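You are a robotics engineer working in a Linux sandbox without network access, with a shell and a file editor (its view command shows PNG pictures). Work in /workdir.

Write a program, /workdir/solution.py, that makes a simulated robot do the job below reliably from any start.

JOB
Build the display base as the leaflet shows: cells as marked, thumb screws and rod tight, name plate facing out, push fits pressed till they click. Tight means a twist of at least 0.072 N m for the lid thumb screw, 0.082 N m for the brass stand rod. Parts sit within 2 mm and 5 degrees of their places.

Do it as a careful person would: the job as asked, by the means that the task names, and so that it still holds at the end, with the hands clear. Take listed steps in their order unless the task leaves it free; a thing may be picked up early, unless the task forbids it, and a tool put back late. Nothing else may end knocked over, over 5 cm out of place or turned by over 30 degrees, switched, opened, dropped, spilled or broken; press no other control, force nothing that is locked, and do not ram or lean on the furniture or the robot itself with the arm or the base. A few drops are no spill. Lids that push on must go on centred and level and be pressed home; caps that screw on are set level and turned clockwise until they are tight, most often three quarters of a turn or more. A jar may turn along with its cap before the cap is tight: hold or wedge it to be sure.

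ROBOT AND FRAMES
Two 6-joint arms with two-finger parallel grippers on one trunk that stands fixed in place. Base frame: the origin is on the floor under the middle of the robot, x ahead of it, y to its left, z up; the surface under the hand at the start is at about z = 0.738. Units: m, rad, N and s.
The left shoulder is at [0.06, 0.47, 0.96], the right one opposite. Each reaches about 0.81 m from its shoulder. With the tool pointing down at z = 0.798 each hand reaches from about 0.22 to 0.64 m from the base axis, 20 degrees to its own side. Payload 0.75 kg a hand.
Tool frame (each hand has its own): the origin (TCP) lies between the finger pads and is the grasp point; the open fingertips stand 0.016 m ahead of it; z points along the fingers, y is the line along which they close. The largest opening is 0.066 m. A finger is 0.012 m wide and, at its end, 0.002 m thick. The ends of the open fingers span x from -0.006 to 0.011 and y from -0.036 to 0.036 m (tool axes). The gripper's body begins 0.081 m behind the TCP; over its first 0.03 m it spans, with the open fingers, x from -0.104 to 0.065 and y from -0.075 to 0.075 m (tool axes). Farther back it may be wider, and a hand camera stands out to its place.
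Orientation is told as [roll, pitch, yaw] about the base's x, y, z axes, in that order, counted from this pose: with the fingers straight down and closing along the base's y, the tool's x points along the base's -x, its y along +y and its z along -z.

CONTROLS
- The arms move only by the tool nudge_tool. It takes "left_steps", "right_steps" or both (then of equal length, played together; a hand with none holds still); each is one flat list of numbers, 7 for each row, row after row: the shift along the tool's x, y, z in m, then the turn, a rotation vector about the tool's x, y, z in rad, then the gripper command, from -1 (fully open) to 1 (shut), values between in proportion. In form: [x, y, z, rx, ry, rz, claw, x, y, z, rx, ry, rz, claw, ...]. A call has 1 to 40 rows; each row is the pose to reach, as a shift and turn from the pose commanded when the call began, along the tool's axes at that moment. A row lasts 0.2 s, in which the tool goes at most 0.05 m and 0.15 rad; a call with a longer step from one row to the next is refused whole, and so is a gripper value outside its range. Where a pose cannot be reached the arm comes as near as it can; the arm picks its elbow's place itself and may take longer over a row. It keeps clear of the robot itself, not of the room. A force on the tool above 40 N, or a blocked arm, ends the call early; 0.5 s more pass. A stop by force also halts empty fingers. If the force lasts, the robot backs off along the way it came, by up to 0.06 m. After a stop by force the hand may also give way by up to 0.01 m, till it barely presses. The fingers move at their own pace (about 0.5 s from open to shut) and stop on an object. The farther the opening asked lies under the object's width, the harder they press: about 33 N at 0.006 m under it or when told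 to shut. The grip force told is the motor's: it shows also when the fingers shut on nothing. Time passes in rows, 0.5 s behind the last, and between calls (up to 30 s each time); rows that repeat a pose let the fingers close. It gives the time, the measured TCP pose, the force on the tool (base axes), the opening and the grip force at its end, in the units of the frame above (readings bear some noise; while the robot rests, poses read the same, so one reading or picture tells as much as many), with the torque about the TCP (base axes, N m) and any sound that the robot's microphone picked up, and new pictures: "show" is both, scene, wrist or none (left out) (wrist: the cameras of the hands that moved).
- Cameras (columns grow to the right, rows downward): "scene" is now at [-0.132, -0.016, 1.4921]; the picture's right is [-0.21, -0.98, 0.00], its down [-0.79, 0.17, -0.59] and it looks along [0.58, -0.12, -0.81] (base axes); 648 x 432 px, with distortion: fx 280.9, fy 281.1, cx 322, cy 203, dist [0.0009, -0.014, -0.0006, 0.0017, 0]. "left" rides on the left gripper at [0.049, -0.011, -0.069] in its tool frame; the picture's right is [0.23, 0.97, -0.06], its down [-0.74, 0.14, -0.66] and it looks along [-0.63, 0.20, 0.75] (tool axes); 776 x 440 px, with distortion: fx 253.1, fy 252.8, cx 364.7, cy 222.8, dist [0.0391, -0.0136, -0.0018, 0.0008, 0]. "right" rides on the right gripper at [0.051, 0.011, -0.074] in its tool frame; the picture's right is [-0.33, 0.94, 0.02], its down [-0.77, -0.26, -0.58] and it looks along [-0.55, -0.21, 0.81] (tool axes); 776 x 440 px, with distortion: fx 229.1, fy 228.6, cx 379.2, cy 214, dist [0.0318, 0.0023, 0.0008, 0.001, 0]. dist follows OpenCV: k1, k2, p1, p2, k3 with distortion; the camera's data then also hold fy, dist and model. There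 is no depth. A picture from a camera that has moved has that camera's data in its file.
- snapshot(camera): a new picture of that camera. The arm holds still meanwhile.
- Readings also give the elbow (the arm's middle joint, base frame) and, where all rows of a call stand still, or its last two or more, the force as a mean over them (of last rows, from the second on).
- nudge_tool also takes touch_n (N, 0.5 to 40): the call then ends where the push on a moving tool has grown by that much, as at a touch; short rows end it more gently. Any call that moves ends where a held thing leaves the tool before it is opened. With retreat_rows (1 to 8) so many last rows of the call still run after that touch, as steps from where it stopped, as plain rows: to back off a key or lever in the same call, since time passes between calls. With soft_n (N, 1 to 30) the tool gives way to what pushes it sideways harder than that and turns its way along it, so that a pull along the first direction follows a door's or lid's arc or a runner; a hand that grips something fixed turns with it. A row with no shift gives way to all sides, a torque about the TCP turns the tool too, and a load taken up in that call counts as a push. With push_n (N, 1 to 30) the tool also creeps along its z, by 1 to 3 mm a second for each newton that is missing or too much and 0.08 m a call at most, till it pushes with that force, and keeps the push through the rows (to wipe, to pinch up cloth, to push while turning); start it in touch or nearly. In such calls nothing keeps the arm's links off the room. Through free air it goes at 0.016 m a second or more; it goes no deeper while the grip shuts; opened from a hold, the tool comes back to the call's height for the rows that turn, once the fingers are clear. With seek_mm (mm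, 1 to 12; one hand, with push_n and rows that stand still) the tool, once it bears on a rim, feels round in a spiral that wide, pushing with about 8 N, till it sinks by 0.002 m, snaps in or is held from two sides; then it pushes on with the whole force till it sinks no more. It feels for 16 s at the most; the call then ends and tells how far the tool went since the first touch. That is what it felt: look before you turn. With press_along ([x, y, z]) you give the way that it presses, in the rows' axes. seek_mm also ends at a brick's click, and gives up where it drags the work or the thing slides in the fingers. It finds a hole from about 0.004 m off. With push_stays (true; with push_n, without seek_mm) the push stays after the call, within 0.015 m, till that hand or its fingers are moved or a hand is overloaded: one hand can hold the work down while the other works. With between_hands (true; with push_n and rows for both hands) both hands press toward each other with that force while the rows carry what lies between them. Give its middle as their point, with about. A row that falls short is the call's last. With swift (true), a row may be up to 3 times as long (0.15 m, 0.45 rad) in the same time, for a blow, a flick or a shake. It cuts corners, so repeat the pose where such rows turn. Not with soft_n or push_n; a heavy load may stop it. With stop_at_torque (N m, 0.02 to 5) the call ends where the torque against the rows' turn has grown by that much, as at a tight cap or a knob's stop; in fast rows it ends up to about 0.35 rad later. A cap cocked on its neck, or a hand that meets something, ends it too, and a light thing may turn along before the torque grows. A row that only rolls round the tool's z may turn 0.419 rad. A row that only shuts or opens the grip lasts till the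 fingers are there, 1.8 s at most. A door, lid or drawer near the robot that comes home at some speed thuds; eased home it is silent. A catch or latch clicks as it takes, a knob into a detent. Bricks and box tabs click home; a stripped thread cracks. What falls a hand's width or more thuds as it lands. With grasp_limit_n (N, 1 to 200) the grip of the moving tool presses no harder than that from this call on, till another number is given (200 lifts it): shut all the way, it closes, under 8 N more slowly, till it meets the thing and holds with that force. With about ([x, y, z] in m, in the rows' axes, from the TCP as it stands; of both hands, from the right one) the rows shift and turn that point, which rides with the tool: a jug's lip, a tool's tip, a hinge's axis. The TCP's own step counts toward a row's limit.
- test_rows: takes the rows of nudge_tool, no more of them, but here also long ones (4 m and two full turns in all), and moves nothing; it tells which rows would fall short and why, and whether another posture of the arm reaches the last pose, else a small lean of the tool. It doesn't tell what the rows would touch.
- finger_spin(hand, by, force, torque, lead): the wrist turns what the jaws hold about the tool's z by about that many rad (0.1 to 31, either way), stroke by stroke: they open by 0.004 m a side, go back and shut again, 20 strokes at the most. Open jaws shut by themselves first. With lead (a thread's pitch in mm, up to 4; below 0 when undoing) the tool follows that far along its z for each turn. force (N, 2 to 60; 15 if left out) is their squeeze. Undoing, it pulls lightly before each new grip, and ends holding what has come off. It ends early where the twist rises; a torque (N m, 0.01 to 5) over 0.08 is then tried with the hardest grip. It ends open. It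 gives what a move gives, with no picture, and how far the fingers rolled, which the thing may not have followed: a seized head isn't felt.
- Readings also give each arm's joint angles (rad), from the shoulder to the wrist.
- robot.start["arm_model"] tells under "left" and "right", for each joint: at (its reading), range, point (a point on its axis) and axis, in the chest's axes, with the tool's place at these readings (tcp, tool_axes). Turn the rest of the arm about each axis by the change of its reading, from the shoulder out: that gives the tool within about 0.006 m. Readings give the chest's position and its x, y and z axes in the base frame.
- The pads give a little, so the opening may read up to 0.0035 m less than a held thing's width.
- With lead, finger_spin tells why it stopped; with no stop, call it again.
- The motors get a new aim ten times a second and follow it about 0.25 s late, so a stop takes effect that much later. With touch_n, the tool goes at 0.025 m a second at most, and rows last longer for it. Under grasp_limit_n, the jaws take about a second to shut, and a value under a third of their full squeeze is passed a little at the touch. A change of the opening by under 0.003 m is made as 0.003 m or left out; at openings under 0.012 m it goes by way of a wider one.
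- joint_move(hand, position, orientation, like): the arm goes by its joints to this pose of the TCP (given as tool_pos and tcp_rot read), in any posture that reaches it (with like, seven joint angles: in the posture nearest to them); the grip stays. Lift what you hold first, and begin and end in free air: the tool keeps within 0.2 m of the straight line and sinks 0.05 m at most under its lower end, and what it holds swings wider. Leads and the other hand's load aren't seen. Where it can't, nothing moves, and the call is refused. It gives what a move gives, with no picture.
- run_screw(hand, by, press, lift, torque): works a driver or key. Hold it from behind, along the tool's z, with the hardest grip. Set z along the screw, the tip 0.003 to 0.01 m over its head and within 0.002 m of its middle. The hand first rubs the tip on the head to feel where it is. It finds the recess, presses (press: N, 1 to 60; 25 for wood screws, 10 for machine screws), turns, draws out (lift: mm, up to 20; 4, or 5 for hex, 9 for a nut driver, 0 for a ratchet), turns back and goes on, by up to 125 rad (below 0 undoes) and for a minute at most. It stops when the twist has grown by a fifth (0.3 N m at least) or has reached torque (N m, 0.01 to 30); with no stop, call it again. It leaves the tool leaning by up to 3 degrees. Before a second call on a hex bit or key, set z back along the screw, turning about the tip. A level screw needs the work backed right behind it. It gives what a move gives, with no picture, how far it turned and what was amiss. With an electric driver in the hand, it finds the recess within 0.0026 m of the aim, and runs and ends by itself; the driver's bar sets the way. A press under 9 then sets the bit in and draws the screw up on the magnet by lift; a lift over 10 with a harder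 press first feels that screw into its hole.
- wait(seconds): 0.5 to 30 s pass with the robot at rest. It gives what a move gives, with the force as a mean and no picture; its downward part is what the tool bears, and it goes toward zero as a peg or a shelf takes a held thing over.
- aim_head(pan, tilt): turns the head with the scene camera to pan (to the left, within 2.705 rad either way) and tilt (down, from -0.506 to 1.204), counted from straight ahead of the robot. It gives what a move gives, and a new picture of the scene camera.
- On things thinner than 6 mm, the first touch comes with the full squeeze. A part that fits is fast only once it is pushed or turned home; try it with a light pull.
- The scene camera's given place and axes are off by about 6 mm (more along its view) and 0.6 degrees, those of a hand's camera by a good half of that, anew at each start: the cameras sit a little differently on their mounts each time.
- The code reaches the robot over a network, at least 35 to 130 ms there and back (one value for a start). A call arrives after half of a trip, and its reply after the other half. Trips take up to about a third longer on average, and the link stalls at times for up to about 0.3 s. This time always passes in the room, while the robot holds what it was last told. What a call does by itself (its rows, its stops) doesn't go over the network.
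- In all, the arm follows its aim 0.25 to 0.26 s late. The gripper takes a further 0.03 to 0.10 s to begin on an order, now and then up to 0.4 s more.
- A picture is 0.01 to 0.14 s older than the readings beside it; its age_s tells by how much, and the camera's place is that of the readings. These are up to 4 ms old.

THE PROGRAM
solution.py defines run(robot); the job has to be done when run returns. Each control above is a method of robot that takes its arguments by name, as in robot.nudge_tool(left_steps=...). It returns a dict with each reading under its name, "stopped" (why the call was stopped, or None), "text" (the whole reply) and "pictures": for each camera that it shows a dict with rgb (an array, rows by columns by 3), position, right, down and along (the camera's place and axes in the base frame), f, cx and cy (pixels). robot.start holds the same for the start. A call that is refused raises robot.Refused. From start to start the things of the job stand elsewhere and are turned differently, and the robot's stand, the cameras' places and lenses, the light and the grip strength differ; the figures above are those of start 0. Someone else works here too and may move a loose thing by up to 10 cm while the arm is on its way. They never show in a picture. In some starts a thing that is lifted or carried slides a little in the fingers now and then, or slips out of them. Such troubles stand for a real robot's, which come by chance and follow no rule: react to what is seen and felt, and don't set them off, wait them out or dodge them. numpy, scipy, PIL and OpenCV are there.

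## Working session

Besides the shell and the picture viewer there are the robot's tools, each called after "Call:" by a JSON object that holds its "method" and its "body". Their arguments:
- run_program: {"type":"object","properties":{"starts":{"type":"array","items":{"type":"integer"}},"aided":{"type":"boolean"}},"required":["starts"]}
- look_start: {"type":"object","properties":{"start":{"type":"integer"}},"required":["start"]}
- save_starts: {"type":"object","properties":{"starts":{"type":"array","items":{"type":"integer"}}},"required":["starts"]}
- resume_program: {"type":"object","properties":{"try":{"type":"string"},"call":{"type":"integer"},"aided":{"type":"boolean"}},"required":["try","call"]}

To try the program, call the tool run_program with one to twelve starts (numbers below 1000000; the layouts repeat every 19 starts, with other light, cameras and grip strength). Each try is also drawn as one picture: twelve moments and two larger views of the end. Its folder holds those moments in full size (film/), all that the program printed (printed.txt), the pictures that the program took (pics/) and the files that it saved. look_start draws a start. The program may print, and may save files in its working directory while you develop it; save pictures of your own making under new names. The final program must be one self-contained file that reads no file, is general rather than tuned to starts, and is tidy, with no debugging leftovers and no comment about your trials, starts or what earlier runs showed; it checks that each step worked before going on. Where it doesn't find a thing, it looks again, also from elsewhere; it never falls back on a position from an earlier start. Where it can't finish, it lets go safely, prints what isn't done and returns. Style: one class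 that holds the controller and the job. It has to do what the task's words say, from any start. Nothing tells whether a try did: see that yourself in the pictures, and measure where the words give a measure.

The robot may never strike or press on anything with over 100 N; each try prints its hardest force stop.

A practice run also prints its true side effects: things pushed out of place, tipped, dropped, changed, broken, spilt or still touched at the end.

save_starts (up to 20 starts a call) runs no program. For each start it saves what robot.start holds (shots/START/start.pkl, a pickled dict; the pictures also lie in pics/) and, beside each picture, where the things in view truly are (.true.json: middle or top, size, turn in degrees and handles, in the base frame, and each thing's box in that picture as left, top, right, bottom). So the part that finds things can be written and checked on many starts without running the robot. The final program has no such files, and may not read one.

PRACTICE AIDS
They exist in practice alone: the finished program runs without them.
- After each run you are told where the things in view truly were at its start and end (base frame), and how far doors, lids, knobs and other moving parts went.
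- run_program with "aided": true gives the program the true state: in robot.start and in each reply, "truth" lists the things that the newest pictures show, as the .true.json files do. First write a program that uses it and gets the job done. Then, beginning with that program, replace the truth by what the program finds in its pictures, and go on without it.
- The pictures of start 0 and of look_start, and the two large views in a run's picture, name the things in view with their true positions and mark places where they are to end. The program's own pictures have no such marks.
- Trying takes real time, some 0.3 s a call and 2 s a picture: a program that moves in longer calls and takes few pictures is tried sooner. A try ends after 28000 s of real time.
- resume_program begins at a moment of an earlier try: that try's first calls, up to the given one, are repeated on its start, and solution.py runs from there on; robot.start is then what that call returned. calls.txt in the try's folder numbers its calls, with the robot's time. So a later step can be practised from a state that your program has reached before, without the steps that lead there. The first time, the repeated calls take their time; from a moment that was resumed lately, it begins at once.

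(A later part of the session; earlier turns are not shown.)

Call:
{"method": "run_program", "body": {"starts": [19,20,22,28,30,32,33,34], "aided": true}}

```text
start 19: the program ran to its end; ended at 1326 s after 610 calls; force stops 0; side effects: none; picture: runs/035_start19/film.png
truly, at the start (base frame, m): base lid middle [0.566, -0.283, 0.755], turned 95.0 degrees; name plate middle [0.368, -0.329, 0.758], turned 82.0 degrees; battery cell middle [0.412, 0.286, 0.753], turned 133.0 degrees; battery cell middle [0.491, 0.169, 0.753], turned -112.0 degrees; battery cell middle [0.453, 0.076, 0.754], turned -96.0 degrees; dimmer board middle [0.397, 0.209, 0.77], turned 6.0 degrees; flasher module middle [0.321, 0.22, 0.752], turned -106.0 degrees; lid thumb screw middle [0.426, -0.347, 0.754], turned 75.0 degrees; lid thumb screw middle [0.388, -0.277, 0.754], turned 176.0 degrees; dimmer cap middle [0.36, -0.229, 0.754], turned 39.0 degrees; uplight lamp middle [0.389, -0.205, 0.757], turned 86.0 degrees; uplight lamp middle [0.344, 0.143, 0.757], turned -126.0 degrees; brass stand rod middle [0.516, 0.249, 0.814], turned 124.0 degrees; hull mount middle [0.584, 0.249, 0.76], turned -144.0 degrees; display base box middle [0.488, -0.09, 0.763], turned -86.0 degrees; display base board middle [0.469, -0.091, 0.755], turned -86.0 degrees
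truly, at the end (base frame, m): base lid middle [0.461, -0.08, 0.784], turned -96.0 degrees; name plate middle [0.426, -0.04, 0.792], turned -96.0 degrees; battery cell middle [0.42, 0.275, 0.753], turned 133.0 degrees; battery cell middle [0.5, 0.158, 0.754], turned -112.0 degrees; battery cell middle [0.464, 0.065, 0.754], turned -86.0 degrees; dimmer board middle [0.405, 0.198, 0.77], turned 6.0 degrees; flasher module middle [0.329, 0.209, 0.752], turned -106.0 degrees; lid thumb screw middle [0.454, -0.16, 0.783], turned -57.0 degrees; lid thumb screw middle [0.397, -0.3, 0.754], turned 178.0 degrees; dimmer cap middle [0.37, -0.24, 0.754], turned 40.0 degrees; uplight lamp middle [0.498, -0.032, 0.791], turned 40.0 degrees; uplight lamp middle [0.487, -0.133, 0.79], turned -170.0 degrees; brass stand rod middle [0.462, -0.08, 0.84], turned 142.0 degrees; hull mount middle [0.592, 0.239, 0.76], turned -143.0 degrees; yellow duster middle [0.462, -0.672, 0.757], its own corners [[0.536, -0.603, 0.739], [0.559, -0.713, 0.739], [0.443, -0.632, 0.778], [0.399, -0.566, 0.739]], 23% lying open
calls 610 real 3653 wall 3415 cpu 141 failed [] undone [] setbacks 1

start 20: the program ran to its end; ended at 1602 s after 722 calls; force stops 0; side effects: none; picture: runs/035_start20/film.png
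truly, at the start (base frame, m): base lid middle [0.526, -0.435, 0.752], turned -28.0 degrees; name plate middle [0.393, -0.345, 0.755], turned 89.0 degrees; battery cell middle [0.3, 0.183, 0.75], turned 81.0 degrees; battery cell middle [0.328, 0.039, 0.75], turned 40.0 degrees; battery cell middle [0.504, 0.157, 0.75], turned -6.0 degrees; dimmer board middle [0.415, 0.124, 0.764], turned 174.0 degrees; flasher module middle [0.458, 0.201, 0.748], turned -162.0 degrees; lid thumb screw middle [0.403, -0.234, 0.751], turned 10.0 degrees; lid thumb screw middle [0.449, 0.037, 0.751], turned 66.0 degrees; dimmer cap middle [0.348, -0.278, 0.75], turned -39.0 degrees; uplight lamp middle [0.39, 0.225, 0.753], turned -26.0 degrees; uplight lamp middle [0.422, -0.309, 0.753], turned -29.0 degrees; brass stand rod middle [0.486, 0.216, 0.809], turned -72.0 degrees; hull mount middle [0.573, 0.148, 0.756], turned -174.0 degrees; display base box middle [0.484, -0.115, 0.76], turned -86.0 degrees; display base board middle [0.464, -0.117, 0.752], turned -86.0 degrees
truly, at the end (base frame, m): base lid middle [0.439, -0.071, 0.78], turned -80.0 degrees; name plate middle [0.395, -0.042, 0.788], turned -80.0 degrees; battery cell middle [0.309, 0.171, 0.75], turned 81.0 degrees; battery cell middle [0.338, 0.027, 0.75], turned 40.0 degrees; battery cell middle [0.514, 0.146, 0.75], turned -5.0 degrees; dimmer board middle [0.425, 0.111, 0.763], turned 176.0 degrees; flasher module middle [0.468, 0.19, 0.748], turned -161.0 degrees; lid thumb screw middle [0.389, 0.023, 0.749], turned -138.0 degrees; lid thumb screw middle [0.431, 0.038, 0.751], turned 65.0 degrees; dimmer cap middle [0.359, -0.29, 0.75], turned -39.0 degrees; uplight lamp middle [0.479, -0.117, 0.787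], turned 126.0 degrees; uplight lamp middle [0.462, -0.015, 0.788], turned -15.0 degrees; brass stand rod middle [0.432, -0.219, 0.749], turned -80.0 degrees; hull mount middle [0.582, 0.137, 0.756], turned -174.0 degrees; yellow duster middle [0.459, -0.698, 0.753], its own corners [[0.533, -0.628, 0.735], [0.557, -0.738, 0.735], [0.441, -0.657, 0.774], [0.396, -0.591, 0.735]], 23% lying open
calls 722 real 4231 wall 3951 cpu 185 failed ['screw'] undone [] setbacks 4

start 22: the program ran to its end; ended at 933 s after 407 calls; force stops 0; side effects: lb rod is still touched; base board was pushed out of place; picture: runs/035_start22/film.png
truly, at the start (base frame, m): base lid middle [0.468, -0.391, 0.75], turned -86.0 degrees; name plate middle [0.318, -0.405, 0.753], turned 84.0 degrees; battery cell middle [0.413, 0.017, 0.751], turned 5.0 degrees; battery cell middle [0.49, 0.01, 0.748], turned 171.0 degrees; battery cell middle [0.534, 0.201, 0.748], turned 132.0 degrees; dimmer board middle [0.415, 0.239, 0.753], turned -59.0 degrees; flasher module middle [0.312, 0.132, 0.747], turned 158.0 degrees; lid thumb screw middle [0.326, -0.295, 0.749], turned 100.0 degrees; lid thumb screw middle [0.295, -0.374, 0.749], turned 154.0 degrees; dimmer cap middle [0.378, -0.385, 0.749], turned 122.0 degrees; uplight lamp middle [0.34, 0.059, 0.752], turned 159.0 degrees; uplight lamp middle [0.343, -0.513, 0.752], turned -32.0 degrees; brass stand rod middle [0.484, 0.157, 0.807], turned -89.0 degrees; hull mount middle [0.587, 0.15, 0.746], turned -95.0 degrees; display base box middle [0.44, -0.172, 0.758], turned -89.0 degrees; display base board middle [0.421, -0.172, 0.75], turned -89.0 degrees
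truly, at the end (base frame, m): base lid middle [0.481, 0.158, 0.779], turned -87.0 degrees; name plate middle [0.442, 0.191, 0.787], turned -87.0 degrees; battery cell middle [0.473, 0.31, 0.751], turned 5.0 degrees; battery cell middle [0.548, 0.289, 0.749], turned 171.0 degrees; battery cell middle [0.595, 0.492, 0.748], turned 132.0 degrees; dimmer board middle [0.486, 0.519, 0.754], turned -90.0 degrees; flasher module middle [0.374, 0.426, 0.747], turned 158.0 degrees; lid thumb screw middle [0.375, 0.24, 0.748], turned -172.0 degrees; lid thumb screw middle [0.477, 0.235, 0.778], turned -160.0 degrees; dimmer cap middle [0.436, -0.091, 0.749], turned 122.0 degrees; uplight lamp middle [0.514, 0.11, 0.785], turned 88.0 degrees; uplight lamp middle [0.51, 0.208, 0.785], turned 20.0 degrees; brass stand rod middle [0.482, 0.157, 0.833], turned 83.0 degrees; hull mount middle [0.632, 0.162, 0.746], turned -133.0 degrees; display base box middle [0.481, 0.157, 0.759], turned -87.0 degrees; display base board middle [0.48, 0.121, 0.75], turned -90.0 degrees
calls 407 real 1843 wall 1565 cpu 165 failed ['screw', 'rod', 'CRASH'] undone ['rod'] setbacks 6

start 28: the program ran to its end; ended at 658 s after 243 calls; force stops 0; side effects: lb screw0 is still touched; picture: runs/035_start28/film.png
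truly, at the start (base frame, m): base lid middle [0.446, -0.296, 0.751], turned -67.0 degrees; name plate middle [0.3, -0.259, 0.754], turned 91.0 degrees; battery cell middle [0.443, 0.238, 0.749], turned 176.0 degrees; battery cell middle [0.395, 0.339, 0.749], turned 23.0 degrees; battery cell middle [0.348, 0.125, 0.75], turned -104.0 degrees; dimmer board middle [0.359, 0.264, 0.764], turned -116.0 degrees; flasher module middle [0.258, 0.204, 0.748], turned 8.0 degrees; lid thumb screw middle [0.383, -0.362, 0.75], turned 125.0 degrees; lid thumb screw middle [0.261, -0.232, 0.75], turned 1.0 degrees; dimmer cap middle [0.548, 0.348, 0.742], turned 62.0 degrees; uplight lamp middle [0.442, -0.184, 0.753], turned -153.0 degrees; uplight lamp middle [0.403, -0.188, 0.753], turned -166.0 degrees; brass stand rod middle [0.444, 0.293, 0.807], turned -89.0 degrees; hull mount middle [0.518, 0.105, 0.756], turned -173.0 degrees; display base box middle [0.406, -0.029, 0.759], turned -89.0 degrees; display base board middle [0.387, -0.029, 0.751], turned -89.0 degrees
truly, at the end (base frame, m): base lid middle [0.389, -0.036, 0.778], turned -74.0 degrees; name plate middle [0.303, -0.252, 0.754], turned 91.0 degrees; battery cell middle [0.446, 0.244, 0.75], turned 176.0 degrees; battery cell middle [0.398, 0.345, 0.749], turned 23.0 degrees; battery cell middle [0.351, 0.132, 0.75], turned -105.0 degrees; dimmer board middle [0.363, 0.271, 0.764], turned -116.0 degrees; flasher module middle [0.261, 0.211, 0.748], turned 8.0 degrees; lid thumb screw middle [0.371, -0.37, 0.773], turned 66.0 degrees; lid thumb screw middle [0.368, 0.037, 0.777], turned -66.0 degrees; dimmer cap middle [0.548, 0.348, 0.742], turned 62.0 degrees; uplight lamp middle [0.444, -0.178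, 0.753], turned -153.0 degrees; uplight lamp middle [0.405, -0.182, 0.753], turned -166.0 degrees; brass stand rod middle [0.448, 0.299, 0.807], turned -89.0 degrees; hull mount middle [0.521, 0.111, 0.756], turned -173.0 degrees; yellow duster middle [0.358, -0.609, 0.753], its own corners [[0.435, -0.543, 0.736], [0.454, -0.653, 0.736], [0.341, -0.568, 0.775], [0.299, -0.5, 0.736]], 23% lying open; display base box middle [0.389, -0.037, 0.759], turned -74.0 degrees
calls 243 real 1314 wall 1061 cpu 139 failed ['screw', 'CRASH'] undone ['screw', 'lamp', 'lamp', 'plate', 'rod'] setbacks 3

start 30: the program ran to its end; ended at 1019 s after 516 calls; force stops 5, the hardest at 45 N; side effects: lb rod is still touched; picture: runs/035_start30/film.png
truly, at the start (base frame, m): base lid middle [0.455, -0.342, 0.761], turned 86.0 degrees; name plate middle [0.306, -0.305, 0.764], turned 84.0 degrees; battery cell middle [0.439, 0.262, 0.759], turned -145.0 degrees; battery cell middle [0.364, 0.133, 0.759], turned -10.0 degrees; battery cell middle [0.459, 0.158, 0.759], turned 97.0 degrees; dimmer board middle [0.428, 0.057, 0.769], turned -119.0 degrees; flasher module middle [0.612, 0.27, 0.749], turned -3.0 degrees; lid thumb screw middle [0.356, -0.316, 0.76], turned -109.0 degrees; lid thumb screw middle [0.288, -0.252, 0.76], turned 57.0 degrees; dimmer cap middle [0.297, -0.369, 0.759], turned 102.0 degrees; uplight lamp middle [0.358, -0.387, 0.762], turned -151.0 degrees; uplight lamp middle [0.337, 0.262, 0.762], turned -145.0 degrees; brass stand rod middle [0.518, 0.225, 0.817], turned 27.0 degrees; hull mount middle [0.594, 0.012, 0.757], turned 18.0 degrees; display base box middle [0.44, -0.089, 0.768], turned -96.0 degrees; display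 base board middle [0.421, -0.087, 0.761], turned -96.0 degrees
truly, at the end (base frame, m): base lid middle [0.462, 0.026, 0.794], turned -92.0 degrees; name plate middle [0.428, 0.062, 0.806], turned -92.0 degrees; battery cell middle [0.441, 0.26, 0.759], turned -145.0 degrees; battery cell middle [0.367, 0.162, 0.759], turned -3.0 degrees; battery cell middle [0.461, 0.157, 0.759], turned 97.0 degrees; dimmer board middle [0.42, 0.107, 0.77], turned -177.0 degrees; flasher module middle [0.612, 0.27, 0.749], turned -3.0 degrees; lid thumb screw middle [0.464, 0.102, 0.794], turned 74.0 degrees; lid thumb screw middle [0.286, -0.286, 0.76], turned -9.0 degrees; dimmer cap middle [0.298, -0.37, 0.759], turned 102.0 degrees; uplight lamp middle [0.516, 0.053, 0.793], turned -53.0 degrees; uplight lamp middle [0.491, -0.023, 0.796], turned 116.0 degrees; brass stand rod middle [0.469, 0.025, 0.846], turned 8.0 degrees; hull mount middle [0.594, 0.012, 0.757], turned 18.0 degrees; display base box middle [0.459, 0.026, 0.775], turned -92.0 degrees; display base board middle [0.423, -0.088, 0.761], turned -96.0 degrees
calls 516 real 2040 wall 1813 cpu 137 failed ['screw', 'lamp', 'rod', 'CRASH'] undone ['rod'] setbacks 10

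start 32: the program ran to its end; ended at 1376 s after 533 calls; force stops 0; side effects: none; picture: runs/035_start32/film.png
truly, at the start (base frame, m): base lid middle [0.52, -0.252, 0.765], turned 83.0 degrees; name plate middle [0.349, -0.269, 0.768], turned 93.0 degrees; battery cell middle [0.311, 0.127, 0.763], turned -106.0 degrees; battery cell middle [0.486, 0.183, 0.763], turned 44.0 degrees; battery cell middle [0.297, 0.233, 0.763], turned 105.0 degrees; dimmer board middle [0.482, 0.366, 0.772], turned -117.0 degrees; flasher module middle [0.374, 0.306, 0.762], turned -157.0 degrees; lid thumb screw middle [0.366, -0.369, 0.764], turned 5.0 degrees; lid thumb screw middle [0.382, -0.224, 0.764], turned -20.0 degrees; dimmer cap middle [0.327, -0.143, 0.764], turned 140.0 degrees; uplight lamp middle [0.326, -0.317, 0.767], turned -111.0 degrees; uplight lamp middle [0.44, 0.11, 0.767], turned -120.0 degrees; brass stand rod middle [0.482, 0.309, 0.823], turned -87.0 degrees; hull mount middle [0.597, 0.03, 0.761], turned -54.0 degrees; display base box middle [0.452, -0.026, 0.773], turned -87.0 degrees; display base board middle [0.433, -0.027, 0.765], turned -87.0 degrees
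truly, at the end (base frame, m): base lid middle [0.447, -0.025, 0.793], turned -81.0 degrees; name plate middle [0.404, 0.004, 0.801], turned -81.0 degrees; battery cell middle [0.316, 0.134, 0.764], turned -106.0 degrees; battery cell middle [0.492, 0.19, 0.764], turned 43.0 degrees; battery cell middle [0.301, 0.24, 0.764], turned 105.0 degrees; dimmer board middle [0.487, 0.375, 0.771], turned -115.0 degrees; flasher module middle [0.379, 0.313, 0.762], turned -157.0 degrees; lid thumb screw middle [0.435, 0.053, 0.792], turned -83.0 degrees; lid thumb screw middle [0.34, -0.057, 0.763], turned -12.0 degrees; dimmer cap middle [0.331, -0.136, 0.764], turned 140.0 degrees; uplight lamp middle [0.486, -0.07, 0.799], turned -156.0 degrees; uplight lamp middle [0.47, 0.029, 0.8], turned -127.0 degrees; brass stand rod middle [0.447, -0.025, 0.848], turned -123.0 degrees; hull mount middle [0.597, 0.03, 0.761], turned -54.0 degrees; yellow duster middle [0.42, -0.608, 0.767], its own corners [[0.495, -0.539, 0.749], [0.517, -0.649, 0.749], [0.402, -0.568, 0.788], [0.359, -0.501, 0.749]], 23% lying open
calls 533 real 2349 wall 2007 cpu 218 failed ['screw'] undone [] setbacks 4

start 33: the program ran to its end; ended at 1480 s after 633 calls; force stops 1, the hardest at 40 N; side effects: the hand isn't clear of lb rod; picture: runs/035_start33/film.png
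truly, at the start (base frame, m): base lid middle [0.513, -0.302, 0.752], turned 77.0 degrees; name plate middle [0.384, -0.322, 0.755], turned 77.0 degrees; battery cell middle [0.319, 0.164, 0.75], turned -66.0 degrees; battery cell middle [0.45, 0.06, 0.752], turned -60.0 degrees; battery cell middle [0.33, 0.031, 0.75], turned 163.0 degrees; dimmer board middle [0.365, 0.236, 0.759], turned 109.0 degrees; flasher module middle [0.414, 0.274, 0.748], turned -61.0 degrees; lid thumb screw middle [0.432, -0.409, 0.751], turned -80.0 degrees; lid thumb screw middle [0.325, -0.365, 0.751], turned 58.0 degrees; dimmer cap middle [0.344, -0.291, 0.751], turned 126.0 degrees; uplight lamp middle [0.411, -0.268, 0.753], turned -16.0 degrees; uplight lamp middle [0.472, 0.103, 0.753], turned -53.0 degrees; brass stand rod middle [0.534, 0.22, 0.809], turned 8.0 degrees; hull mount middle [0.61, 0.062, 0.748], turned -32.0 degrees; display base box middle [0.469, -0.099, 0.76], turned -90.0 degrees; display base board middle [0.45, -0.1, 0.752], turned -90.0 degrees
truly, at the end (base frame, m): base lid middle [0.43, -0.09, 0.78], turned -113.0 degrees; name plate middle [0.408, -0.043, 0.787], turned -113.0 degrees; battery cell middle [0.314, 0.18, 0.75], turned -66.0 degrees; battery cell middle [0.448, 0.075, 0.751], turned -65.0 degrees; battery cell middle [0.326, 0.047, 0.75], turned 163.0 degrees; dimmer board middle [0.36, 0.252, 0.759], turned 109.0 degrees; flasher module middle [0.409, 0.29, 0.748], turned -61.0 degrees; lid thumb screw middle [0.399, -0.161, 0.779], turned -103.0 degrees; lid thumb screw middle [0.311, -0.345, 0.751], turned 57.0 degrees; dimmer cap middle [0.339, -0.275, 0.751], turned 126.0 degrees; uplight lamp middle [0.477, -0.056, 0.785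], turned 111.0 degrees; uplight lamp middle [0.439, -0.147, 0.786], turned -43.0 degrees; brass stand rod middle [0.43, -0.089, 0.833], turned 43.0 degrees; hull mount middle [0.61, 0.062, 0.748], turned -32.0 degrees; display base box middle [0.43, -0.089, 0.76], turned -113.0 degrees; display base board middle [0.445, -0.084, 0.752], turned -90.0 degrees
calls 633 real 4063 wall 3750 cpu 209 failed ['rod', 'CRASH'] undone ['rod'] setbacks 5

start 34: the program ran to its end; ended at 1339 s after 644 calls; force stops 5, the hardest at 52 N; side effects: none; picture: runs/035_start34/film.png
truly, at the start (base frame, m): base lid middle [0.565, -0.319, 0.76], turned -128.0 degrees; name plate middle [0.382, -0.236, 0.763], turned 88.0 degrees; battery cell middle [0.527, 0.202, 0.758], turned 176.0 degrees; battery cell middle [0.417, 0.286, 0.758], turned -59.0 degrees; battery cell middle [0.514, 0.383, 0.75], turned 3.0 degrees; dimmer board middle [0.619, 0.373, 0.762], turned 95.0 degrees; flasher module middle [0.413, 0.345, 0.756], turned 8.0 degrees; lid thumb screw middle [0.426, -0.244, 0.759], turned 65.0 degrees; lid thumb screw middle [0.538, -0.133, 0.759], turned 60.0 degrees; dimmer cap middle [0.422, -0.292, 0.759], turned 46.0 degrees; uplight lamp middle [0.405, 0.229, 0.761], turned 137.0 degrees; uplight lamp middle [0.363, -0.294, 0.761], turned -49.0 degrees; brass stand rod middle [0.595, 0.295, 0.816], turned -95.0 degrees; hull mount middle [0.627, 0.056, 0.764], turned -91.0 degrees; display base box middle [0.522, -0.02, 0.767], turned -95.0 degrees; display base board middle [0.504, -0.019, 0.76], turned -95.0 degrees
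truly, at the end (base frame, m): base lid middle [0.468, 0.021, 0.787], turned -68.0 degrees; name plate middle [0.42, 0.039, 0.794], turned -68.0 degrees; battery cell middle [0.535, 0.196, 0.758], turned 176.0 degrees; battery cell middle [0.426, 0.281, 0.758], turned -59.0 degrees; battery cell middle [0.514, 0.383, 0.75], turned 3.0 degrees; dimmer board middle [0.623, 0.37, 0.758], turned 98.0 degrees; flasher module middle [0.422, 0.34, 0.756], turned 8.0 degrees; lid thumb screw middle [0.439, 0.091, 0.786], turned 127.0 degrees; lid thumb screw middle [0.601, -0.173, 0.759], turned 60.0 degrees; dimmer cap middle [0.427, -0.297, 0.759], turned 45.0 degrees; uplight lamp middle [0.503, 0.068, 0.793], turned -11.0 degrees; uplight lamp middle [0.513, -0.013, 0.794], turned 72.0 degrees; brass stand rod middle [0.467, 0.021, 0.839], turned 178.0 degrees; hull mount middle [0.634, 0.05, 0.764], turned -92.0 degrees; yellow duster middle [0.413, -0.593, 0.762], its own corners [[0.497, -0.535, 0.744], [0.504, -0.647, 0.744], [0.401, -0.55, 0.783], [0.367, -0.478, 0.745]], 23% lying open
calls 644 real 3547 wall 3284 cpu 165 failed ['screw', 'lamp'] undone [] setbacks 7
```

```bash
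cd /workdir; for s in 19 20 22 28 30 32 33 34; do echo == $s; grep -E "TRIAL screw|SETBACK|GIVE" runs/035_start$s/log.txt | sed 's/  */ /g;s/\[ /[/g;s/ \]/]/g;s/\. / /g;s/\.\]/]/g;s/TRIAL screw//; s/hov\[[^]]*\]//; s/yaw [-0-9.]* //; s/TRUE//; s/stopped in row.*hand)://' | awk '/SETBACK/{print substr($0,1,75);next}{print}' | cut -c1-175; done
```

```text
== 19
[135] SETBACK the lid does not find its seat insert<place<build
[239]  8 0 0 OK  tch[-1.9 -0.5 -0] drg[1.5 0.1 -0.1] str[1.2 0.7 -3.2] low[1.2 -0.2 -8.4] see[0.4 -0.3 -8.2] piv 1.9 pitch -50  [80.2 0.8 36] tilt 0
[249]  8 0 1.5 OK  tch[-1.9 0.6 0] drg[0.9 1 -1.3] str[0.1 1.8 -5] low[-0.5 -0.3 -8.4] see[-0.4 0.1 -7.9] piv -0.5 pitch -53  [80 -1.2 36] tilt 0
[261]  8 2 0 OK  tch[-1.6 0.2 -0.8] drg[1.1 0.1 -0.7] str[1.4 0.1 -0.8] sp2[2.6 -1.1 -0.8] sp3[0.9 -3.1 -5.5] low[1 -3 -6.6] see[1.1 0.6 -5.6] piv -10.3 pitch -64  [81.1 1.2 3
[272]  8 3 1.5 OK  tch[-1.1 0.2 -0.2] drg[-0.3 -0.5 -3.5] str[-0.3 -0.7 -6.4] low[1.7 -0.5 -9.8] see[0.4 0.9 -8] piv -2.1 pitch -54  [80.1 0.2 36] tilt 0
[282]  8 1 1.5 OK  tch[-2.4 0.1 0] drg[-0.8 -1.2 -3.9] str[0.1 0.3 -6.6] low[-0.1 0.3 -8.2] see[0.5 0 -8.3] piv 1.6 pitch -52  [81 0.6 36] tilt 0
[290]  0 0 0 OK  tch[0.8 0.8 -2.4] sp2[0.4 0.2 -6] low[0.2 0.6 -7.9] see[1.1 -0.3 -8.5] piv 2.8 pitch -51  [80 0 36] tilt 0
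[301]  8 0 0 NO  tch[-2.4 -0.1 0.7] drg[1 1.4 0.8] str[-1.7 -0.8 0.8] sp2[-0.5 0 0.6] sp3[-2.2 -0.1 0.4] see[-5.3 1.1 0.2] piv 9.4 pitch -41  [84 1.5 45] tilt 14
[315]  8 0 1.5 OK  tch[-2.6 0.2 0.1] drg[-1.6 -0.7 -0.3] str[-0.9 -0.6 -0.2] sp2[-0.6 -1.1 -0.4] sp3[0 0.7 -3.8] low[0.1 0.1 -8.4] see[-0.2 -0.2 -8.3] piv 1.2 pitch -53  [80 0
[326]  8 2 0 OK  tch[-3 0.5 -0.1] drg[0.9 0.3 -0.5] str[1 0.1 -3.1] low[0.3 0.7 -8.1] see[-0.4 -3.2 -8.5] piv 10.8 pitch -50  [80.1 -0.2 36] tilt 0
[338]  8 3 1.5 OK  tch[-2.8 0.2 -0.7] drg[-0 1.1 -0.8] str[1.7 2.3 -3.5] low[-0.2 1 -9] see[-0.2 0.5 -8.5] piv -1.2 pitch -59  [80.1 0.2 36] tilt 0
[348]  8 1 1.5 OK  tch[-2.3 -0.6 -2.2] drg[-0.2 -2.1 -4.7] str[2 -1.3 -7.7] low[1.9 -1 -7.7] see[1.3 -0.5 -7.9] piv -1.1 pitch -55  [80.2 -0.4 36] tilt 0
[359]  0 0 0 OK  tch[-0.4 -0.8 -0.5] sp2[2.2 -0.1 -3.3] low[1.5 0 -8.4] see[2.1 -0.2 -8.5] piv 1.8 pitch -56  [79.3 -0.1 36] tilt 0
== 20
[170]  8 0 1.5 OK  tch[-0.5 -0.2 -1] drg[-0.7 -0.2 -2.5] str[-1.4 0 -4.8] low[-0.3 0.3 -9.3] see[-0.2 -0.1 -7.6] piv -2.8 pitch -22  [-81.2 0.7 36] tilt 0
[180]  8 2 0 OK  tch[-2.4 -1.4 1.1] drg[-2.3 -0.7 1.1] str[0.2 2.3 -2.6] low[-0.1 -1.4 -4.7] see[0.1 -0.2 -4.7] piv 4.4 pitch -21  [-82.2 1.2 40] tilt 6
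[192]  8 3 1.5 OK  tch[-2.5 0.9 0.7] drg[-0.7 -0.3 0.3] str[-0.2 -0.8 -1.7] sp2[0.1 -1.3 -5.2] low[-0.6 -0.1 -8.7] see[-0.4 0.5 -8.4] piv -2.3 pitch -25  [-80.3 -0 36] tilt 0
[203]  8 1 1.5 OK  tch[0.1 -1.1 -6.6] drg[0.3 -0.8 -7.5] str[0.2 0.3 -4.8] low[-1 -0.7 -8.2] see[-0.8 0 -8.5] piv -1.9 pitch -21  [-80.6 -0.2 36] tilt 0
[212]  0 0 0 OK  tch[-0.6 1.8 0.4] sp2[1.6 0.8 -3.5] low[-1 0.3 -4.8] see[-1.1 0 -5.1] piv 1.8 pitch -19  [-81.5 0.9 40] tilt 3
[223]  8 0 0 NO  tch[-1.4 0.1 0.1] drg[0.3 -0.4 -0.2] str[-0.7 -0.1 -0.2] sp2[-0.7 -0.4 -0.2] sp3[-0.9 0.7 -1.1] see[-6.9 1 0] piv 19.7 pitch -20  [-78 -3.5 45] tilt 22
[230] SETBACK the right arm can't reach that far bear<rub<place<build
[266]  8 0 1.5 NO  tch[-2.1 -0.3 -0.5] drg[-0.2 -0.5 -0.5] str[-0.3 -0 -0.5] sp2[-1 -0.2 -0.4] sp3[-1.5 -0.5 -1.2] see[-6.7 -1.4 -0.3] piv 15.5 pitch -30  [-85 -2.7 45] tilt 1
[278]  8 2 0 OK  tch[-1.6 0.7 -0.4] drg[-0.3 -1 -1] str[-1.1 -0 -3.3] low[-0.4 -0.7 -9.3] see[0.2 -1.1 -9] piv 0.0 pitch -43  [-80.8 0.2 36] tilt 0
[289]  8 2 1.5 NO  tch[3.3 0.7 5.4] drg[6.9 0.4 9.1] str[4.7 0.8 12.9] sp2[5.9 0.9 18.4] sp3[5.8 0.6 22.4] see[8.3 -3.5 21.7] piv -0.2 pitch -44  [-80 7 67] tilt 3
[299]  8 1 1.5 OK  tch[-1.9 -0.3 -0.8] drg[2.9 0.5 -4.8] str[2.9 1.3 -8.5] low[0.1 0.7 -8.6] see[-1.4 -0.2 -8.9] piv -0.5 pitch -43  [-81.6 -0.4 36] tilt 0
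[309]  0 0 0 OK  tch[-1.5 -0.3 0.1] sp2[1.4 1.6 -2.6] low[-1.4 1.2 -5.9] see[-1.5 -0.4 -5.6] piv 11.5 pitch -43  [-78.8 2.1 40] tilt 13
[319]  8 0 0 OK  tch[-1.8 -0.4 -1.6] drg[1.5 0.2 -3.6] str[1.6 0.3 -6.4] low[-0.5 -0.5 -6] see[-1.5 -0.3 -5.4] piv -2.8 pitch -54  [-81.2 0.7 40] tilt 4
[321] SETBACK the left arm can't reach that far slide<settle<place<build
[358]  8 0 1.5 OK  tch[-1.3 -0.4 0.1] drg[-0.6 -0.2 -4.3] str[-0.5 -0.2 -8.4] low[-0.1 -0.1 -8.6] see[1.1 0.9 -8.4] piv -2.1 pitch -30  [-81.5 -0.3 36] tilt 0
[370]  8 2 0 NO  tch[-1.5 1.2 -1] drg[-0.4 -1.7 -1.7] str[1.1 0.2 -1.9] sp2[1.1 -0.8 -1.8] sp3[1.4 -1.4 -1.9] low[-0.1 0.7 -2.2] see[1.3 -4.4 -0.3] piv 10.8 pitch -29  [-83.2 
[382]  8 3 1.5 NO  tch[-1.8 -0.6 0.1] drg[0.3 -1.2 -0.2] str[1.6 -0.5 -0.5] sp2[1.1 -1.6 -0.8] sp3[0.3 -2.3 -2.3] low[-0.5 0.4 -2.4] see[-0.7 -6.2 -1.2] piv 21.0 pitch -40  [-
[384] SETBACK the left arm can't reach that far slide<settle<place<build
[384] GIVE UP screw
[429] SETBACK the left arm can't reach that far travel<put_down<fetch<place
== 22
[94]  8 3 1.5 OK  tch[-3 0.9 0.3] drg[0.6 -0.7 -2.2] str[1.1 -0.9 -4.8] low[-0.1 -0.3 -8.4] see[-0.7 0.6 -7.6] piv -1.3 pitch -45  [-78 -0.6 35] tilt 0
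[105]  8 1 1.5 OK  tch[-2.7 0 0.2] drg[0.3 1.6 -2.2] str[1 1.4 -4.8] low[-0.7 -0.4 -7.6] see[-0.2 -0.5 -7.8] piv 0.4 pitch -44  [-78.1 -0.3 35] tilt 0
[114]  0 0 0 OK  tch[1.1 2.9 -3.1] low[0.9 0.5 -10.6] see[-0.1 -0.7 -7.7] piv -0.0 pitch -43  [-78.3 -0.2 35] tilt 0
[125]  8 0 0 OK  tch[-4.7 -2.4 -4.1] drg[-3.8 -2.1 -3.9] str[-1.4 -0.7 -6.4] low[0.1 1.4 -13.3] see[0.2 1 -7.8] piv 0.9 pitch -43  [-78.4 0.2 35] tilt 0
[136]  8 0 1.5 OK  tch[-1.8 -0.4 0.5] drg[-0.3 0 -2.4] str[-0.3 -1.3 -4.5] low[0.6 0.5 -8] see[0.2 0.4 -7.8] piv 0.0 pitch -43  [-77.4 0.1 35] tilt 0
[147]  8 2 0 NO  tch[-4.1 1.9 -3.3] drg[-3.7 0.4 -3.7] str[0.2 -2.5 -0.3] sp2[0.4 -2.7 2.5] sp3[-0.3 -2.2 6.5] see[0.8 -2.3 9] piv 0.2 pitch -42  [-77.4 2.8 52] tilt 6
[157]  8 3 1.5 OK  tch[-1.7 0.5 0.4] drg[1.2 -1.6 -0.8] str[1.4 -1.7 -3.2] low[-0.7 1.2 -4.7] see[-0.5 1.1 -5.1] piv 2.9 pitch -43  [-77.6 0.8 38] tilt 3
[167]  8 1 1.5 OK  tch[-3 -0.9 -0.6] drg[0.6 1 -3.4] str[2.1 0.6 -6.6] low[1.6 0.1 -8.5] see[1.2 -0.3 -7.5] piv 0.4 pitch -45  [-77.8 1.2 35] tilt 0
[176]  0 0 0 OK  tch[0.6 2.2 -3] low[0.5 -0.3 -11] see[1.2 -0.6 -7.5] piv 0.6 pitch -45  [-78.1 0.6 35] tilt 0
[187]  8 0 0 OK  tch[-4.1 -1.6 -2.9] drg[-2.4 -1.6 -2.6] str[-2.4 -1.3 -4.6] low[-0.3 2.5 -13] see[-1.4 0.7 -7.4] piv 0.8 pitch -44  [-78.4 1.3 35] tilt 0
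[190] SETBACK the right arm was stopped:  the held thing left the tool; the
[238] SETBACK the left arm was stopped: it fell short halted<follow<slide<s
[272] SETBACK the left arm was stopped: it fell short halted<follow<slide<s
[272] GIVE UP screw
[402] SETBACK the left arm can't reach that far slide<settle<place<build
[404] SETBACK the left arm was stopped: it fell short halted<follow<travel<
[405] SETBACK the left arm was stopped:  the arm was blocked; the commanded
[405] GIVE UP rod
== 28
[97]  8 3 1.5 OK  tch[-3.2 -0.1 0.4] drg[2.3 2.2 0.4] str[1.3 0.5 -2] sp2[1.2 1.5 -4.7] low[-0.4 -0.7 -4.8] see[-0.7 -0.9 -4.9] piv -0.9 pitch -47  [-76 0.3 38] tilt 1
[107]  8 0 1.5 OK  tch[-1.4 -1.7 0.3] drg[0.6 0.3 -2.7] str[-0.1 0.4 -6.5] low[0.5 0.3 -8.5] see[0.2 0.2 -8.5] piv 0.0 pitch -47  [-76 -0.7 34] tilt 0
[117]  0 0 0 OK  tch[0.7 -0.1 -2.2] sp2[1 0.8 -6.8] low[-0.1 0.2 -12.1] see[-0.4 0.1 -8.6] piv 1.6 pitch -47  [-76.2 -1 34] tilt 0
[128]  8 0 0 OK  tch[-4 -0.1 -3.3] drg[-3.9 -1.7 -2.7] str[-1.1 1.3 -7.1] low[1 -0.4 -9.4] see[0.2 -0.2 -8.5] piv 1.4 pitch -47  [-76.4 -0 34] tilt 0
[138]  8 0 1.5 OK  tch[-4.2 -0.2 -2.1] drg[-3 -1.7 -5] str[-0.3 -0.2 -7.4] low[-0 -0.3 -7.6] see[0.1 -0.2 -8.4] piv 0.8 pitch -44  [-76.4 -0 34] tilt 0
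[148]  8 2 0 OK  tch[-3.8 -1.5 -4.6] drg[-3.3 -1.4 -4.4] str[-1.5 -0.7 -6] low[-1.2 -0.6 -6.1] see[0.1 -0.1 -8.3] piv 1.2 pitch -41  [-75.5 -1.1 34] tilt 0
[158]  8 3 1.5 OK  tch[-2.5 -1.5 -3] drg[-2.5 -0.7 -6.4] str[-0.1 -0.5 -5.8] low[0.2 -0.4 -5.9] see[0.1 -0.8 -8.2] piv 1.9 pitch -40  [-76.5 0.3 34] tilt 0
[161] SETBACK the right arm was stopped: it fell short halted<follow<slide<
[163] SETBACK the right arm was stopped:  the held thing left the tool; the
[236]  8 3 1.5 NO  tch[-0.3 -7.2 12] drg[-0.4 1.6 11.3] str[-0.5 1.7 10.4] sp2[-4 9.3 -2.2] sp3[-7.1 3 -2.8] low[-6.9 -0.1 -2.5] see[-7 11.9 1.6] piv 16.8 pitch -30  [-64.8 -1
[238] SETBACK the right arm can't reach that far slide<settle<place<build
[238] GIVE UP screw
 x,p=b.undone()[0];failed.append(x.kind);b.L('GIVE UP',x.kind);b.free_hands()
== 30
[113]  0 0 0 OK  tch[-1 -0.8 -0.9] sp2[1.6 1.3 -4.5] low[0.3 0.4 -5.7] see[-2.3 -0.6 -5.5] piv -6.0 pitch -30  [-76.3 0.3 38] tilt 3
[124]  8 0 0 OK  tch[-2.9 -0.9 -0.3] drg[0.8 0.9 -1] str[0.6 -0.3 -0.6] sp2[-1.5 -0.6 -5.3] low[0.9 0.5 -5.8] see[2.2 0.5 -5.2] piv -5.3 pitch -25  [-76.3 0.3 38] tilt 2
[135]  8 0 1.5 OK  tch[-2.1 -1.5 -0.2] drg[0.4 -0.7 -3.1] str[-1.1 -0.7 -4.5] low[-0.3 -0.2 -8] see[1.1 0.7 -7.6] piv -2.5 pitch -22  [-76.3 0.3 35] tilt 0
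[145]  8 2 0 OK  tch[-2.4 -0 0.3] drg[0 0.2 -2.6] str[-0.7 0.5 -4.5] low[-0.3 0.1 -7.6] see[0.7 -0.7 -7.4] piv -2.0 pitch -19  [-76.2 0.7 35] tilt 0
[148] SETBACK the left arm was stopped: it fell short halted<follow<slide<s
[150] SETBACK the left arm was stopped:  the held thing left the tool; the 
[181] SETBACK the screw is not where it was recognise<pick<fetch<place<buil
[181] GIVE UP screw
[236] SETBACK the right arm was stopped:  the force on the tool passed its 
[265] SETBACK the lamp does not click poke<fasten<build
[288] SETBACK the right arm was stopped:  the force on the tool passed its 
[288] GIVE UP lamp
[345] SETBACK the right arm was stopped:  the force on the tool passed its 
[449] SETBACK the left arm was stopped: it fell short halted<follow<travel<
[511] SETBACK the left arm was stopped: it fell short halted<follow<slide<s
[513] SETBACK the left arm was stopped:  the force on the tool passed its l
[513] GIVE UP rod
== 32
[113]  8 0 1.5 OK  tch[-2.1 -0.3 -0] drg[0.6 -0.1 -0.5] str[-0.1 -0.1 -2.3] sp2[-3.3 0.7 -8.9] low[-1.9 0.4 -9.3] see[-1.6 0.2 -7.4] piv -2.2 pitch -30  [-79.2 0.5 35] tilt 0
[124]  8 2 0 OK  tch[-3.5 -1.2 2.2] drg[2.2 2.2 1.6] str[0.2 2.8 -2.3] sp2[0.8 3.2 -6.6] low[0.4 0.3 -6.7] see[0 1 -7.7] piv -2.0 pitch -29  [-79.3 -0.1 35] tilt 0
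[134]  8 3 1.5 OK  tch[-3 -2 -5.4] drg[-2 -0.5 -5.8] str[-0.3 -0.2 -5.7] low[0.1 0.8 -5.3] see[0.1 -1.3 -7.5] piv -0.3 pitch -26  [-78.6 -0.4 35] tilt 0
[144]  8 1 1.5 OK  tch[-4.7 -0.2 -5.1] drg[-2.7 -1.4 -5.8] str[-0.2 -1.5 -7] low[0.5 -1.7 -7.1] see[-1 0.1 -7.6] piv -1.1 pitch -26  [-78.8 -0 35] tilt 0
[152]  0 0 0 NO  tch[-3.1 1.8 1.5] sp2[1.7 0.8 -3.8] low[-1.7 0.8 -3.8] see[0.3 0.6 -3.9] piv 5.8 pitch -25  [-80.6 1.2 39] tilt 8
[162]  8 0 0 OK  tch[-2.5 0.5 1.4] drg[-1.5 0.2 -0.2] str[-3.1 0.1 -4.1] low[-1.7 -0.3 -7.9] see[-1.4 -0.6 -7.5] piv -1.3 pitch -34  [-78.9 -1 35] tilt 0
[172]  8 0 1.5 OK  tch[-2.4 0 -0.9] drg[-2.2 0.7 -5.7] str[-0.1 0.3 -6.6] low[1 0.2 -6.8] see[0.8 -0.3 -8.5] piv -1.3 pitch -33  [-79.2 -0.2 35] tilt 1
[181] SETBACK the right arm was stopped:  the held thing left the tool; the
[232] SETBACK the screw is not where it was recognise<pick<fetch<place<buil
[272] SETBACK the right arm was stopped: it fell short halted<follow<slide<
[272] GIVE UP screw
[379] SETBACK the right arm was stopped:  the held thing left the tool; the
== 33
[108] SETBACK the lid does not sit in its place place<build
[136]  8 2 0 OK  tch[-2.1 0.2 -0.2] drg[-0.4 0.9 -0.9] str[-0.5 0.3 -2.9] low[-0.1 0.7 -8.6] see[-0 0.8 -8.5] piv 0.0 pitch -45  [78 1 35] tilt 0
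[146]  8 3 1.5 OK  tch[-1.4 -0.8 -1.7] drg[1.1 0.1 -4.1] str[1.1 0.4 -6.2] low[0.5 -0.2 -8.8] see[0.1 0.1 -8.3] piv 0.1 pitch -43  [77 0.7 35] tilt 0
[157]  8 1 1.5 OK  tch[-3.2 0.8 0.5] drg[0.6 -1.1 -2.3] str[0.8 -1 -4.5] low[-0.1 -0.2 -8.1] see[0 -0 -8.2] piv 0.0 pitch -42  [78.1 0.1 35] tilt 0
[164]  0 0 0 OK  tch[0.2 -1 -3.3] low[-0.4 -0.1 -8.2] see[-0 0 -8.3] piv 0.0 pitch -43  [77.2 0.7 35] tilt 0
[177]  8 0 0 OK  tch[-0.4 -0.3 -0] drg[-0.1 -0.2 -0.1] str[0.1 0.2 0] sp2[-0.1 -0.7 -0.1] sp3[-1.3 0.9 -3.4] low[-0 -0.8 -8.5] see[-0.5 0.1 -8.2] piv 0.8 pitch -43  [77.4 0.1 
[188]  8 0 1.5 OK  tch[-2.2 -0.4 0.3] drg[0.5 1.4 -2.5] str[0.2 0.9 -4.7] low[0.9 -0.6 -8.8] see[0.6 -0.1 -8.5] piv -0.0 pitch -42  [78.5 0.6 35] tilt 0
[199]  8 2 0 NO  tch[-3.5 -1.4 0.6] drg[0.9 0.9 0.5] str[0.3 0.8 0.3] sp2[-0.1 1.1 0.2] sp3[1.2 -0.7 -0.6] see[-1.2 1.9 -0.2] piv 11.4 pitch -42  [78.5 1.9 43] tilt 15
[208]  8 3 1.5 NO  tch[-2.7 -0.1 -0.6] drg[-0.4 0.2 -0.5] str[0.5 -0.2 -0.8] sp2[-0.6 -0.6 -0.9] sp3[-0.5 -0.1 -1.3] see[-0.9 2.1 0.3] piv 7.3 pitch -53  [80.9 -0.7 43] tilt 1
[219]  8 0 1.5 NO  tch[-2.4 0.3 0.1] drg[-0.6 -0.9 0.1] str[0.3 -1.3 -0.1] sp2[0.3 -0.2 -0.8] sp3[0.2 -0.7 -1.4] see[-5.3 -0.5 -0.1] piv 17.0 pitch -66  [81.9 -0.6 43] tilt 21
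[228]  0 0 0 NO  tch[1.2 5.6 2.4] sp2[0.6 2.4 0.5] sp3[-1.4 0.4 0.1] see[1.3 0.5 0.8] piv 8.3 pitch -82  [79.8 0.1 43] tilt 13
[239]  8 0 0 NO  tch[-2.8 -1.2 1.3] drg[-1.9 -1.4 0.6] str[-7.4 -5.9 11.6] sp2[-0.2 -0.9 10.8] sp3[-0.3 0.2 10.8] see[-1.3 0.1 10.9] piv 3.0 pitch -89  [79.9 -0.9 53] tilt 7
[241] SETBACK the screw has shifted in the fingers check_hold<place<build
[294]  8 2 0 OK  tch[-2.1 0 -0.1] drg[-0.4 0.6 -2.2] str[-1.4 0.4 -4.3] low[-0.2 1.1 -8.8] see[-0.4 0.6 -8.3] piv 0.0 pitch -30  [77.8 -0.2 35] tilt 0
[303]  8 3 1.5 NO  tch[-3.1 0 0] drg[-1.9 0.9 0.2] str[0.2 1.3 -0.3] sp2[0.6 0.2 -0.3] sp3[-0.4 -0.1 -0.4] see[-0.1 1.8 0.1] piv 4.2 pitch -29  [79.9 0.5 43] tilt 6
[314]  8 1 1.5 OK  tch[-1.6 0.2 -1] drg[-0 -0.9 -3.1] str[-0.1 -1.2 -4.8] low[-0.5 -0.3 -8.7] see[-1.2 -0.4 -8.4] piv -2.2 pitch -33  [76.9 0 35] tilt 0
[321]  0 0 0 NO  tch[0.5 0.3 -0.1] sp2[0.4 -0.1 -0.2] sp3[-0.8 -1.1 -0.4] see[0.8 -2.4 0.2] piv 3.8 pitch -32  [78.4 -1.4 43] tilt 7
[333]  8 0 0 OK  tch[-2.1 -0.7 0] drg[-0.7 -0.9 -0.4] str[0.7 0.7 -2.5] sp2[0.4 0 -5.1] low[0.8 -1 -8.6] see[0.1 -0 -8.4] piv 1.4 pitch -37  [77.9 0.2 35] tilt 0
[344]  8 0 1.5 NO  tch[-1.5 -0.7 0] drg[0.5 0.6 -0.3] str[0.3 -0.4 -0.3] sp2[0.7 0 -0.4] sp3[-0.4 0 -0.3] see[-3 0.7 0.1] piv 7.5 pitch -36  [80.2 -0.1 43] tilt 10
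[355]  8 2 0 OK  tch[-1.9 0.5 -0.3] drg[-0.7 0.8 -0.6] str[-0.8 0 -2.2] sp2[-0.9 -0.4 -4.3] low[-0.4 0.5 -8.7] see[0 0.8 -8.5] piv 0.0 pitch -44  [77.3 -0.6 35] tilt 0
[366]  8 3 1.5 NO  tch[-2 -0.1 0.2] drg[-0 1.9 0.4] str[0.1 0.6 0.2] sp2[-0.6 1.3 -0.1] sp3[-0.7 1.1 -0.3] see[-0.6 3 0.2] piv 6.1 pitch -43  [80.6 0.8 43] tilt 8
[374]  8 1 1.5 OK  tch[-2.4 -0.2 -0.3] drg[0 -0.9 -1.9] str[1.4 -0.9 -3.8] low[-0.1 -0.3 -5.7] see[-1 -0.4 -5.4] piv -2.0 pitch -50  [77.9 -0.8 38] tilt 2
[384]  0 0 0 OK  tch[-0.3 -0.8 -1.7] sp2[-0.6 0.1 -3.9] low[-0.3 -0.3 -8.2] see[-0.5 0 -8.3] piv 0.0 pitch -45  [77.7 0.2 35] tilt 0
[396]  8 0 0 OK  tch[-1.8 -0.8 0.2] drg[0 -0.8 -0.1] str[-0.3 -1 -0.4] sp2[-1.1 0.8 -3.9] low[0.6 -1.1 -8.8] see[0 -0.1 -8.3] piv -0.1 pitch -48  [77.1 0.7 34] tilt 0
[408]  8 0 1.5 OK  tch[-1.2 -0.8 0.5] drg[0.1 -0.8 0.3] str[-0.2 0.8 -1] sp2[-1.2 0.3 -4.3] low[0.7 -0.9 -8.4] see[-0 -0.1 -8.3] piv 0.0 pitch -48  [77.4 1.1 34] tilt 0
[518] SETBACK no rod is found that a hand can take fetch<place<build
[630] SETBACK the left arm can't reach that far slide<lower<place<build
[631] SETBACK the left arm was stopped:  the force on the tool passed its l
[631] GIVE UP rod
== 34
[113]  8 3 1.5 OK  tch[-2.9 -0.4 0.7] drg[1.5 0.2 0.5] str[0.3 1.8 -3.7] low[0.3 -0.7 -7.9] see[0.6 -0.3 -7.1] piv -1.6 pitch -22  [-76.2 -0.3 34] tilt 0
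[121]  8 1 1.5 OK  tch[-2.4 -0.2 -1.1] drg[2.5 0.2 -3.4] str[3.1 0.1 -7.7] low[1.7 -0.3 -8] see[0.6 -0.2 -6.7] piv -2.5 pitch -20  [-76.1 0 34] tilt 0
[131]  0 0 0 OK  tch[-1.1 -1 0.8] sp2[1.9 -0.5 -3.9] low[1.7 -0 -7.5] see[-0.8 -0.4 -7.4] piv -3.8 pitch -17  [-76 -0.3 34] tilt 0
[141]  8 0 0 OK  tch[0.5 -1.2 -6.4] drg[0.1 -1.2 -6.6] str[3.7 -0.5 -6.9] low[1.3 -0.9 -7] see[0.2 -0.6 -6.8] piv -1.4 pitch -13  [-76 0.7 34] tilt 0
[151]  8 0 1.5 OK  tch[-0.5 -1.9 -4.8] drg[0.5 -1.7 -6.7] str[4.2 -1 -6.8] low[-0.1 -2.2 -6.9] see[0.1 -0.5 -6.8] piv -1.4 pitch -12  [-76.1 -0 34] tilt 0
[162]  8 2 0 OK  tch[-1.8 -0.7 -1.4] drg[2 -0 -1.1] str[-1.1 -0.1 -1.3] sp2[-0.2 -1.6 -5.9] low[0.9 0.6 -6.3] see[-0.1 1.4 -4.8] piv 0.0 pitch -14  [-75.1 1.2 37] tilt 4
[172]  8 3 1.5 OK  tch[-2.4 -0.9 0.1] drg[-0.1 1.8 -3.6] str[0.1 1.4 -6.5] low[0.6 0.3 -7.5] see[0.4 -0.8 -8.2] piv -2.1 pitch -15  [-76.2 0.3 34] tilt 0
[183]  8 1 1.5 OK  tch[-1.7 -0.3 -2.8] drg[0.6 -0.4 -5.1] str[0.9 -0.3 -5.9] low[0.5 0 -8.7] see[-0.5 -0.5 -7.5] piv -1.4 pitch -14  [-75.3 -0.4 34] tilt 0
[190]  0 0 0 OK  tch[1.1 -0.1 -2.9] low[-0.6 -0.2 -8.2] see[-0.2 -0.3 -7.5] piv 0.0 pitch -13  [-76.4 -0 34] tilt 0
[200]  8 0 0 OK  tch[0.6 0.6 -7.8] drg[0.5 0.5 -8.1] str[3.3 0.6 -8.2] low[-0.6 -0.4 -8.3] see[-0.2 -0.4 -7.6] piv 0.0 pitch -11  [-76 -0.1 34] tilt 0
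[213]  8 0 1.5 NO  tch[-2.9 1.2 -0.5] drg[-0.5 2 -0.6] str[0.2 2.4 -0.6] sp2[-1 3.1 -1.1] sp3[-1.2 4 -2.4] low[2.9 4.1 -4.9] see[-3.9 5.3 0.2] piv 34.0 pitch -10  [-77.8 4.3 4
[218] SETBACK the left arm can't reach that far bear<rub<place<build
[252] SETBACK the left arm was stopped:  the force on the tool passed its l
[254] SETBACK the left arm was stopped:  the held thing left the tool; the 
[254] GIVE UP screw
[305] SETBACK the left arm was stopped:  the force on the tool passed its l
[328] SETBACK the left arm was stopped:  the force on the tool passed its l
[350] SETBACK the left arm was stopped:  the force on the tool passed its l
[350] GIVE UP lamp
[407] SETBACK the right arm was stopped:  the force on the tool passed its 
```

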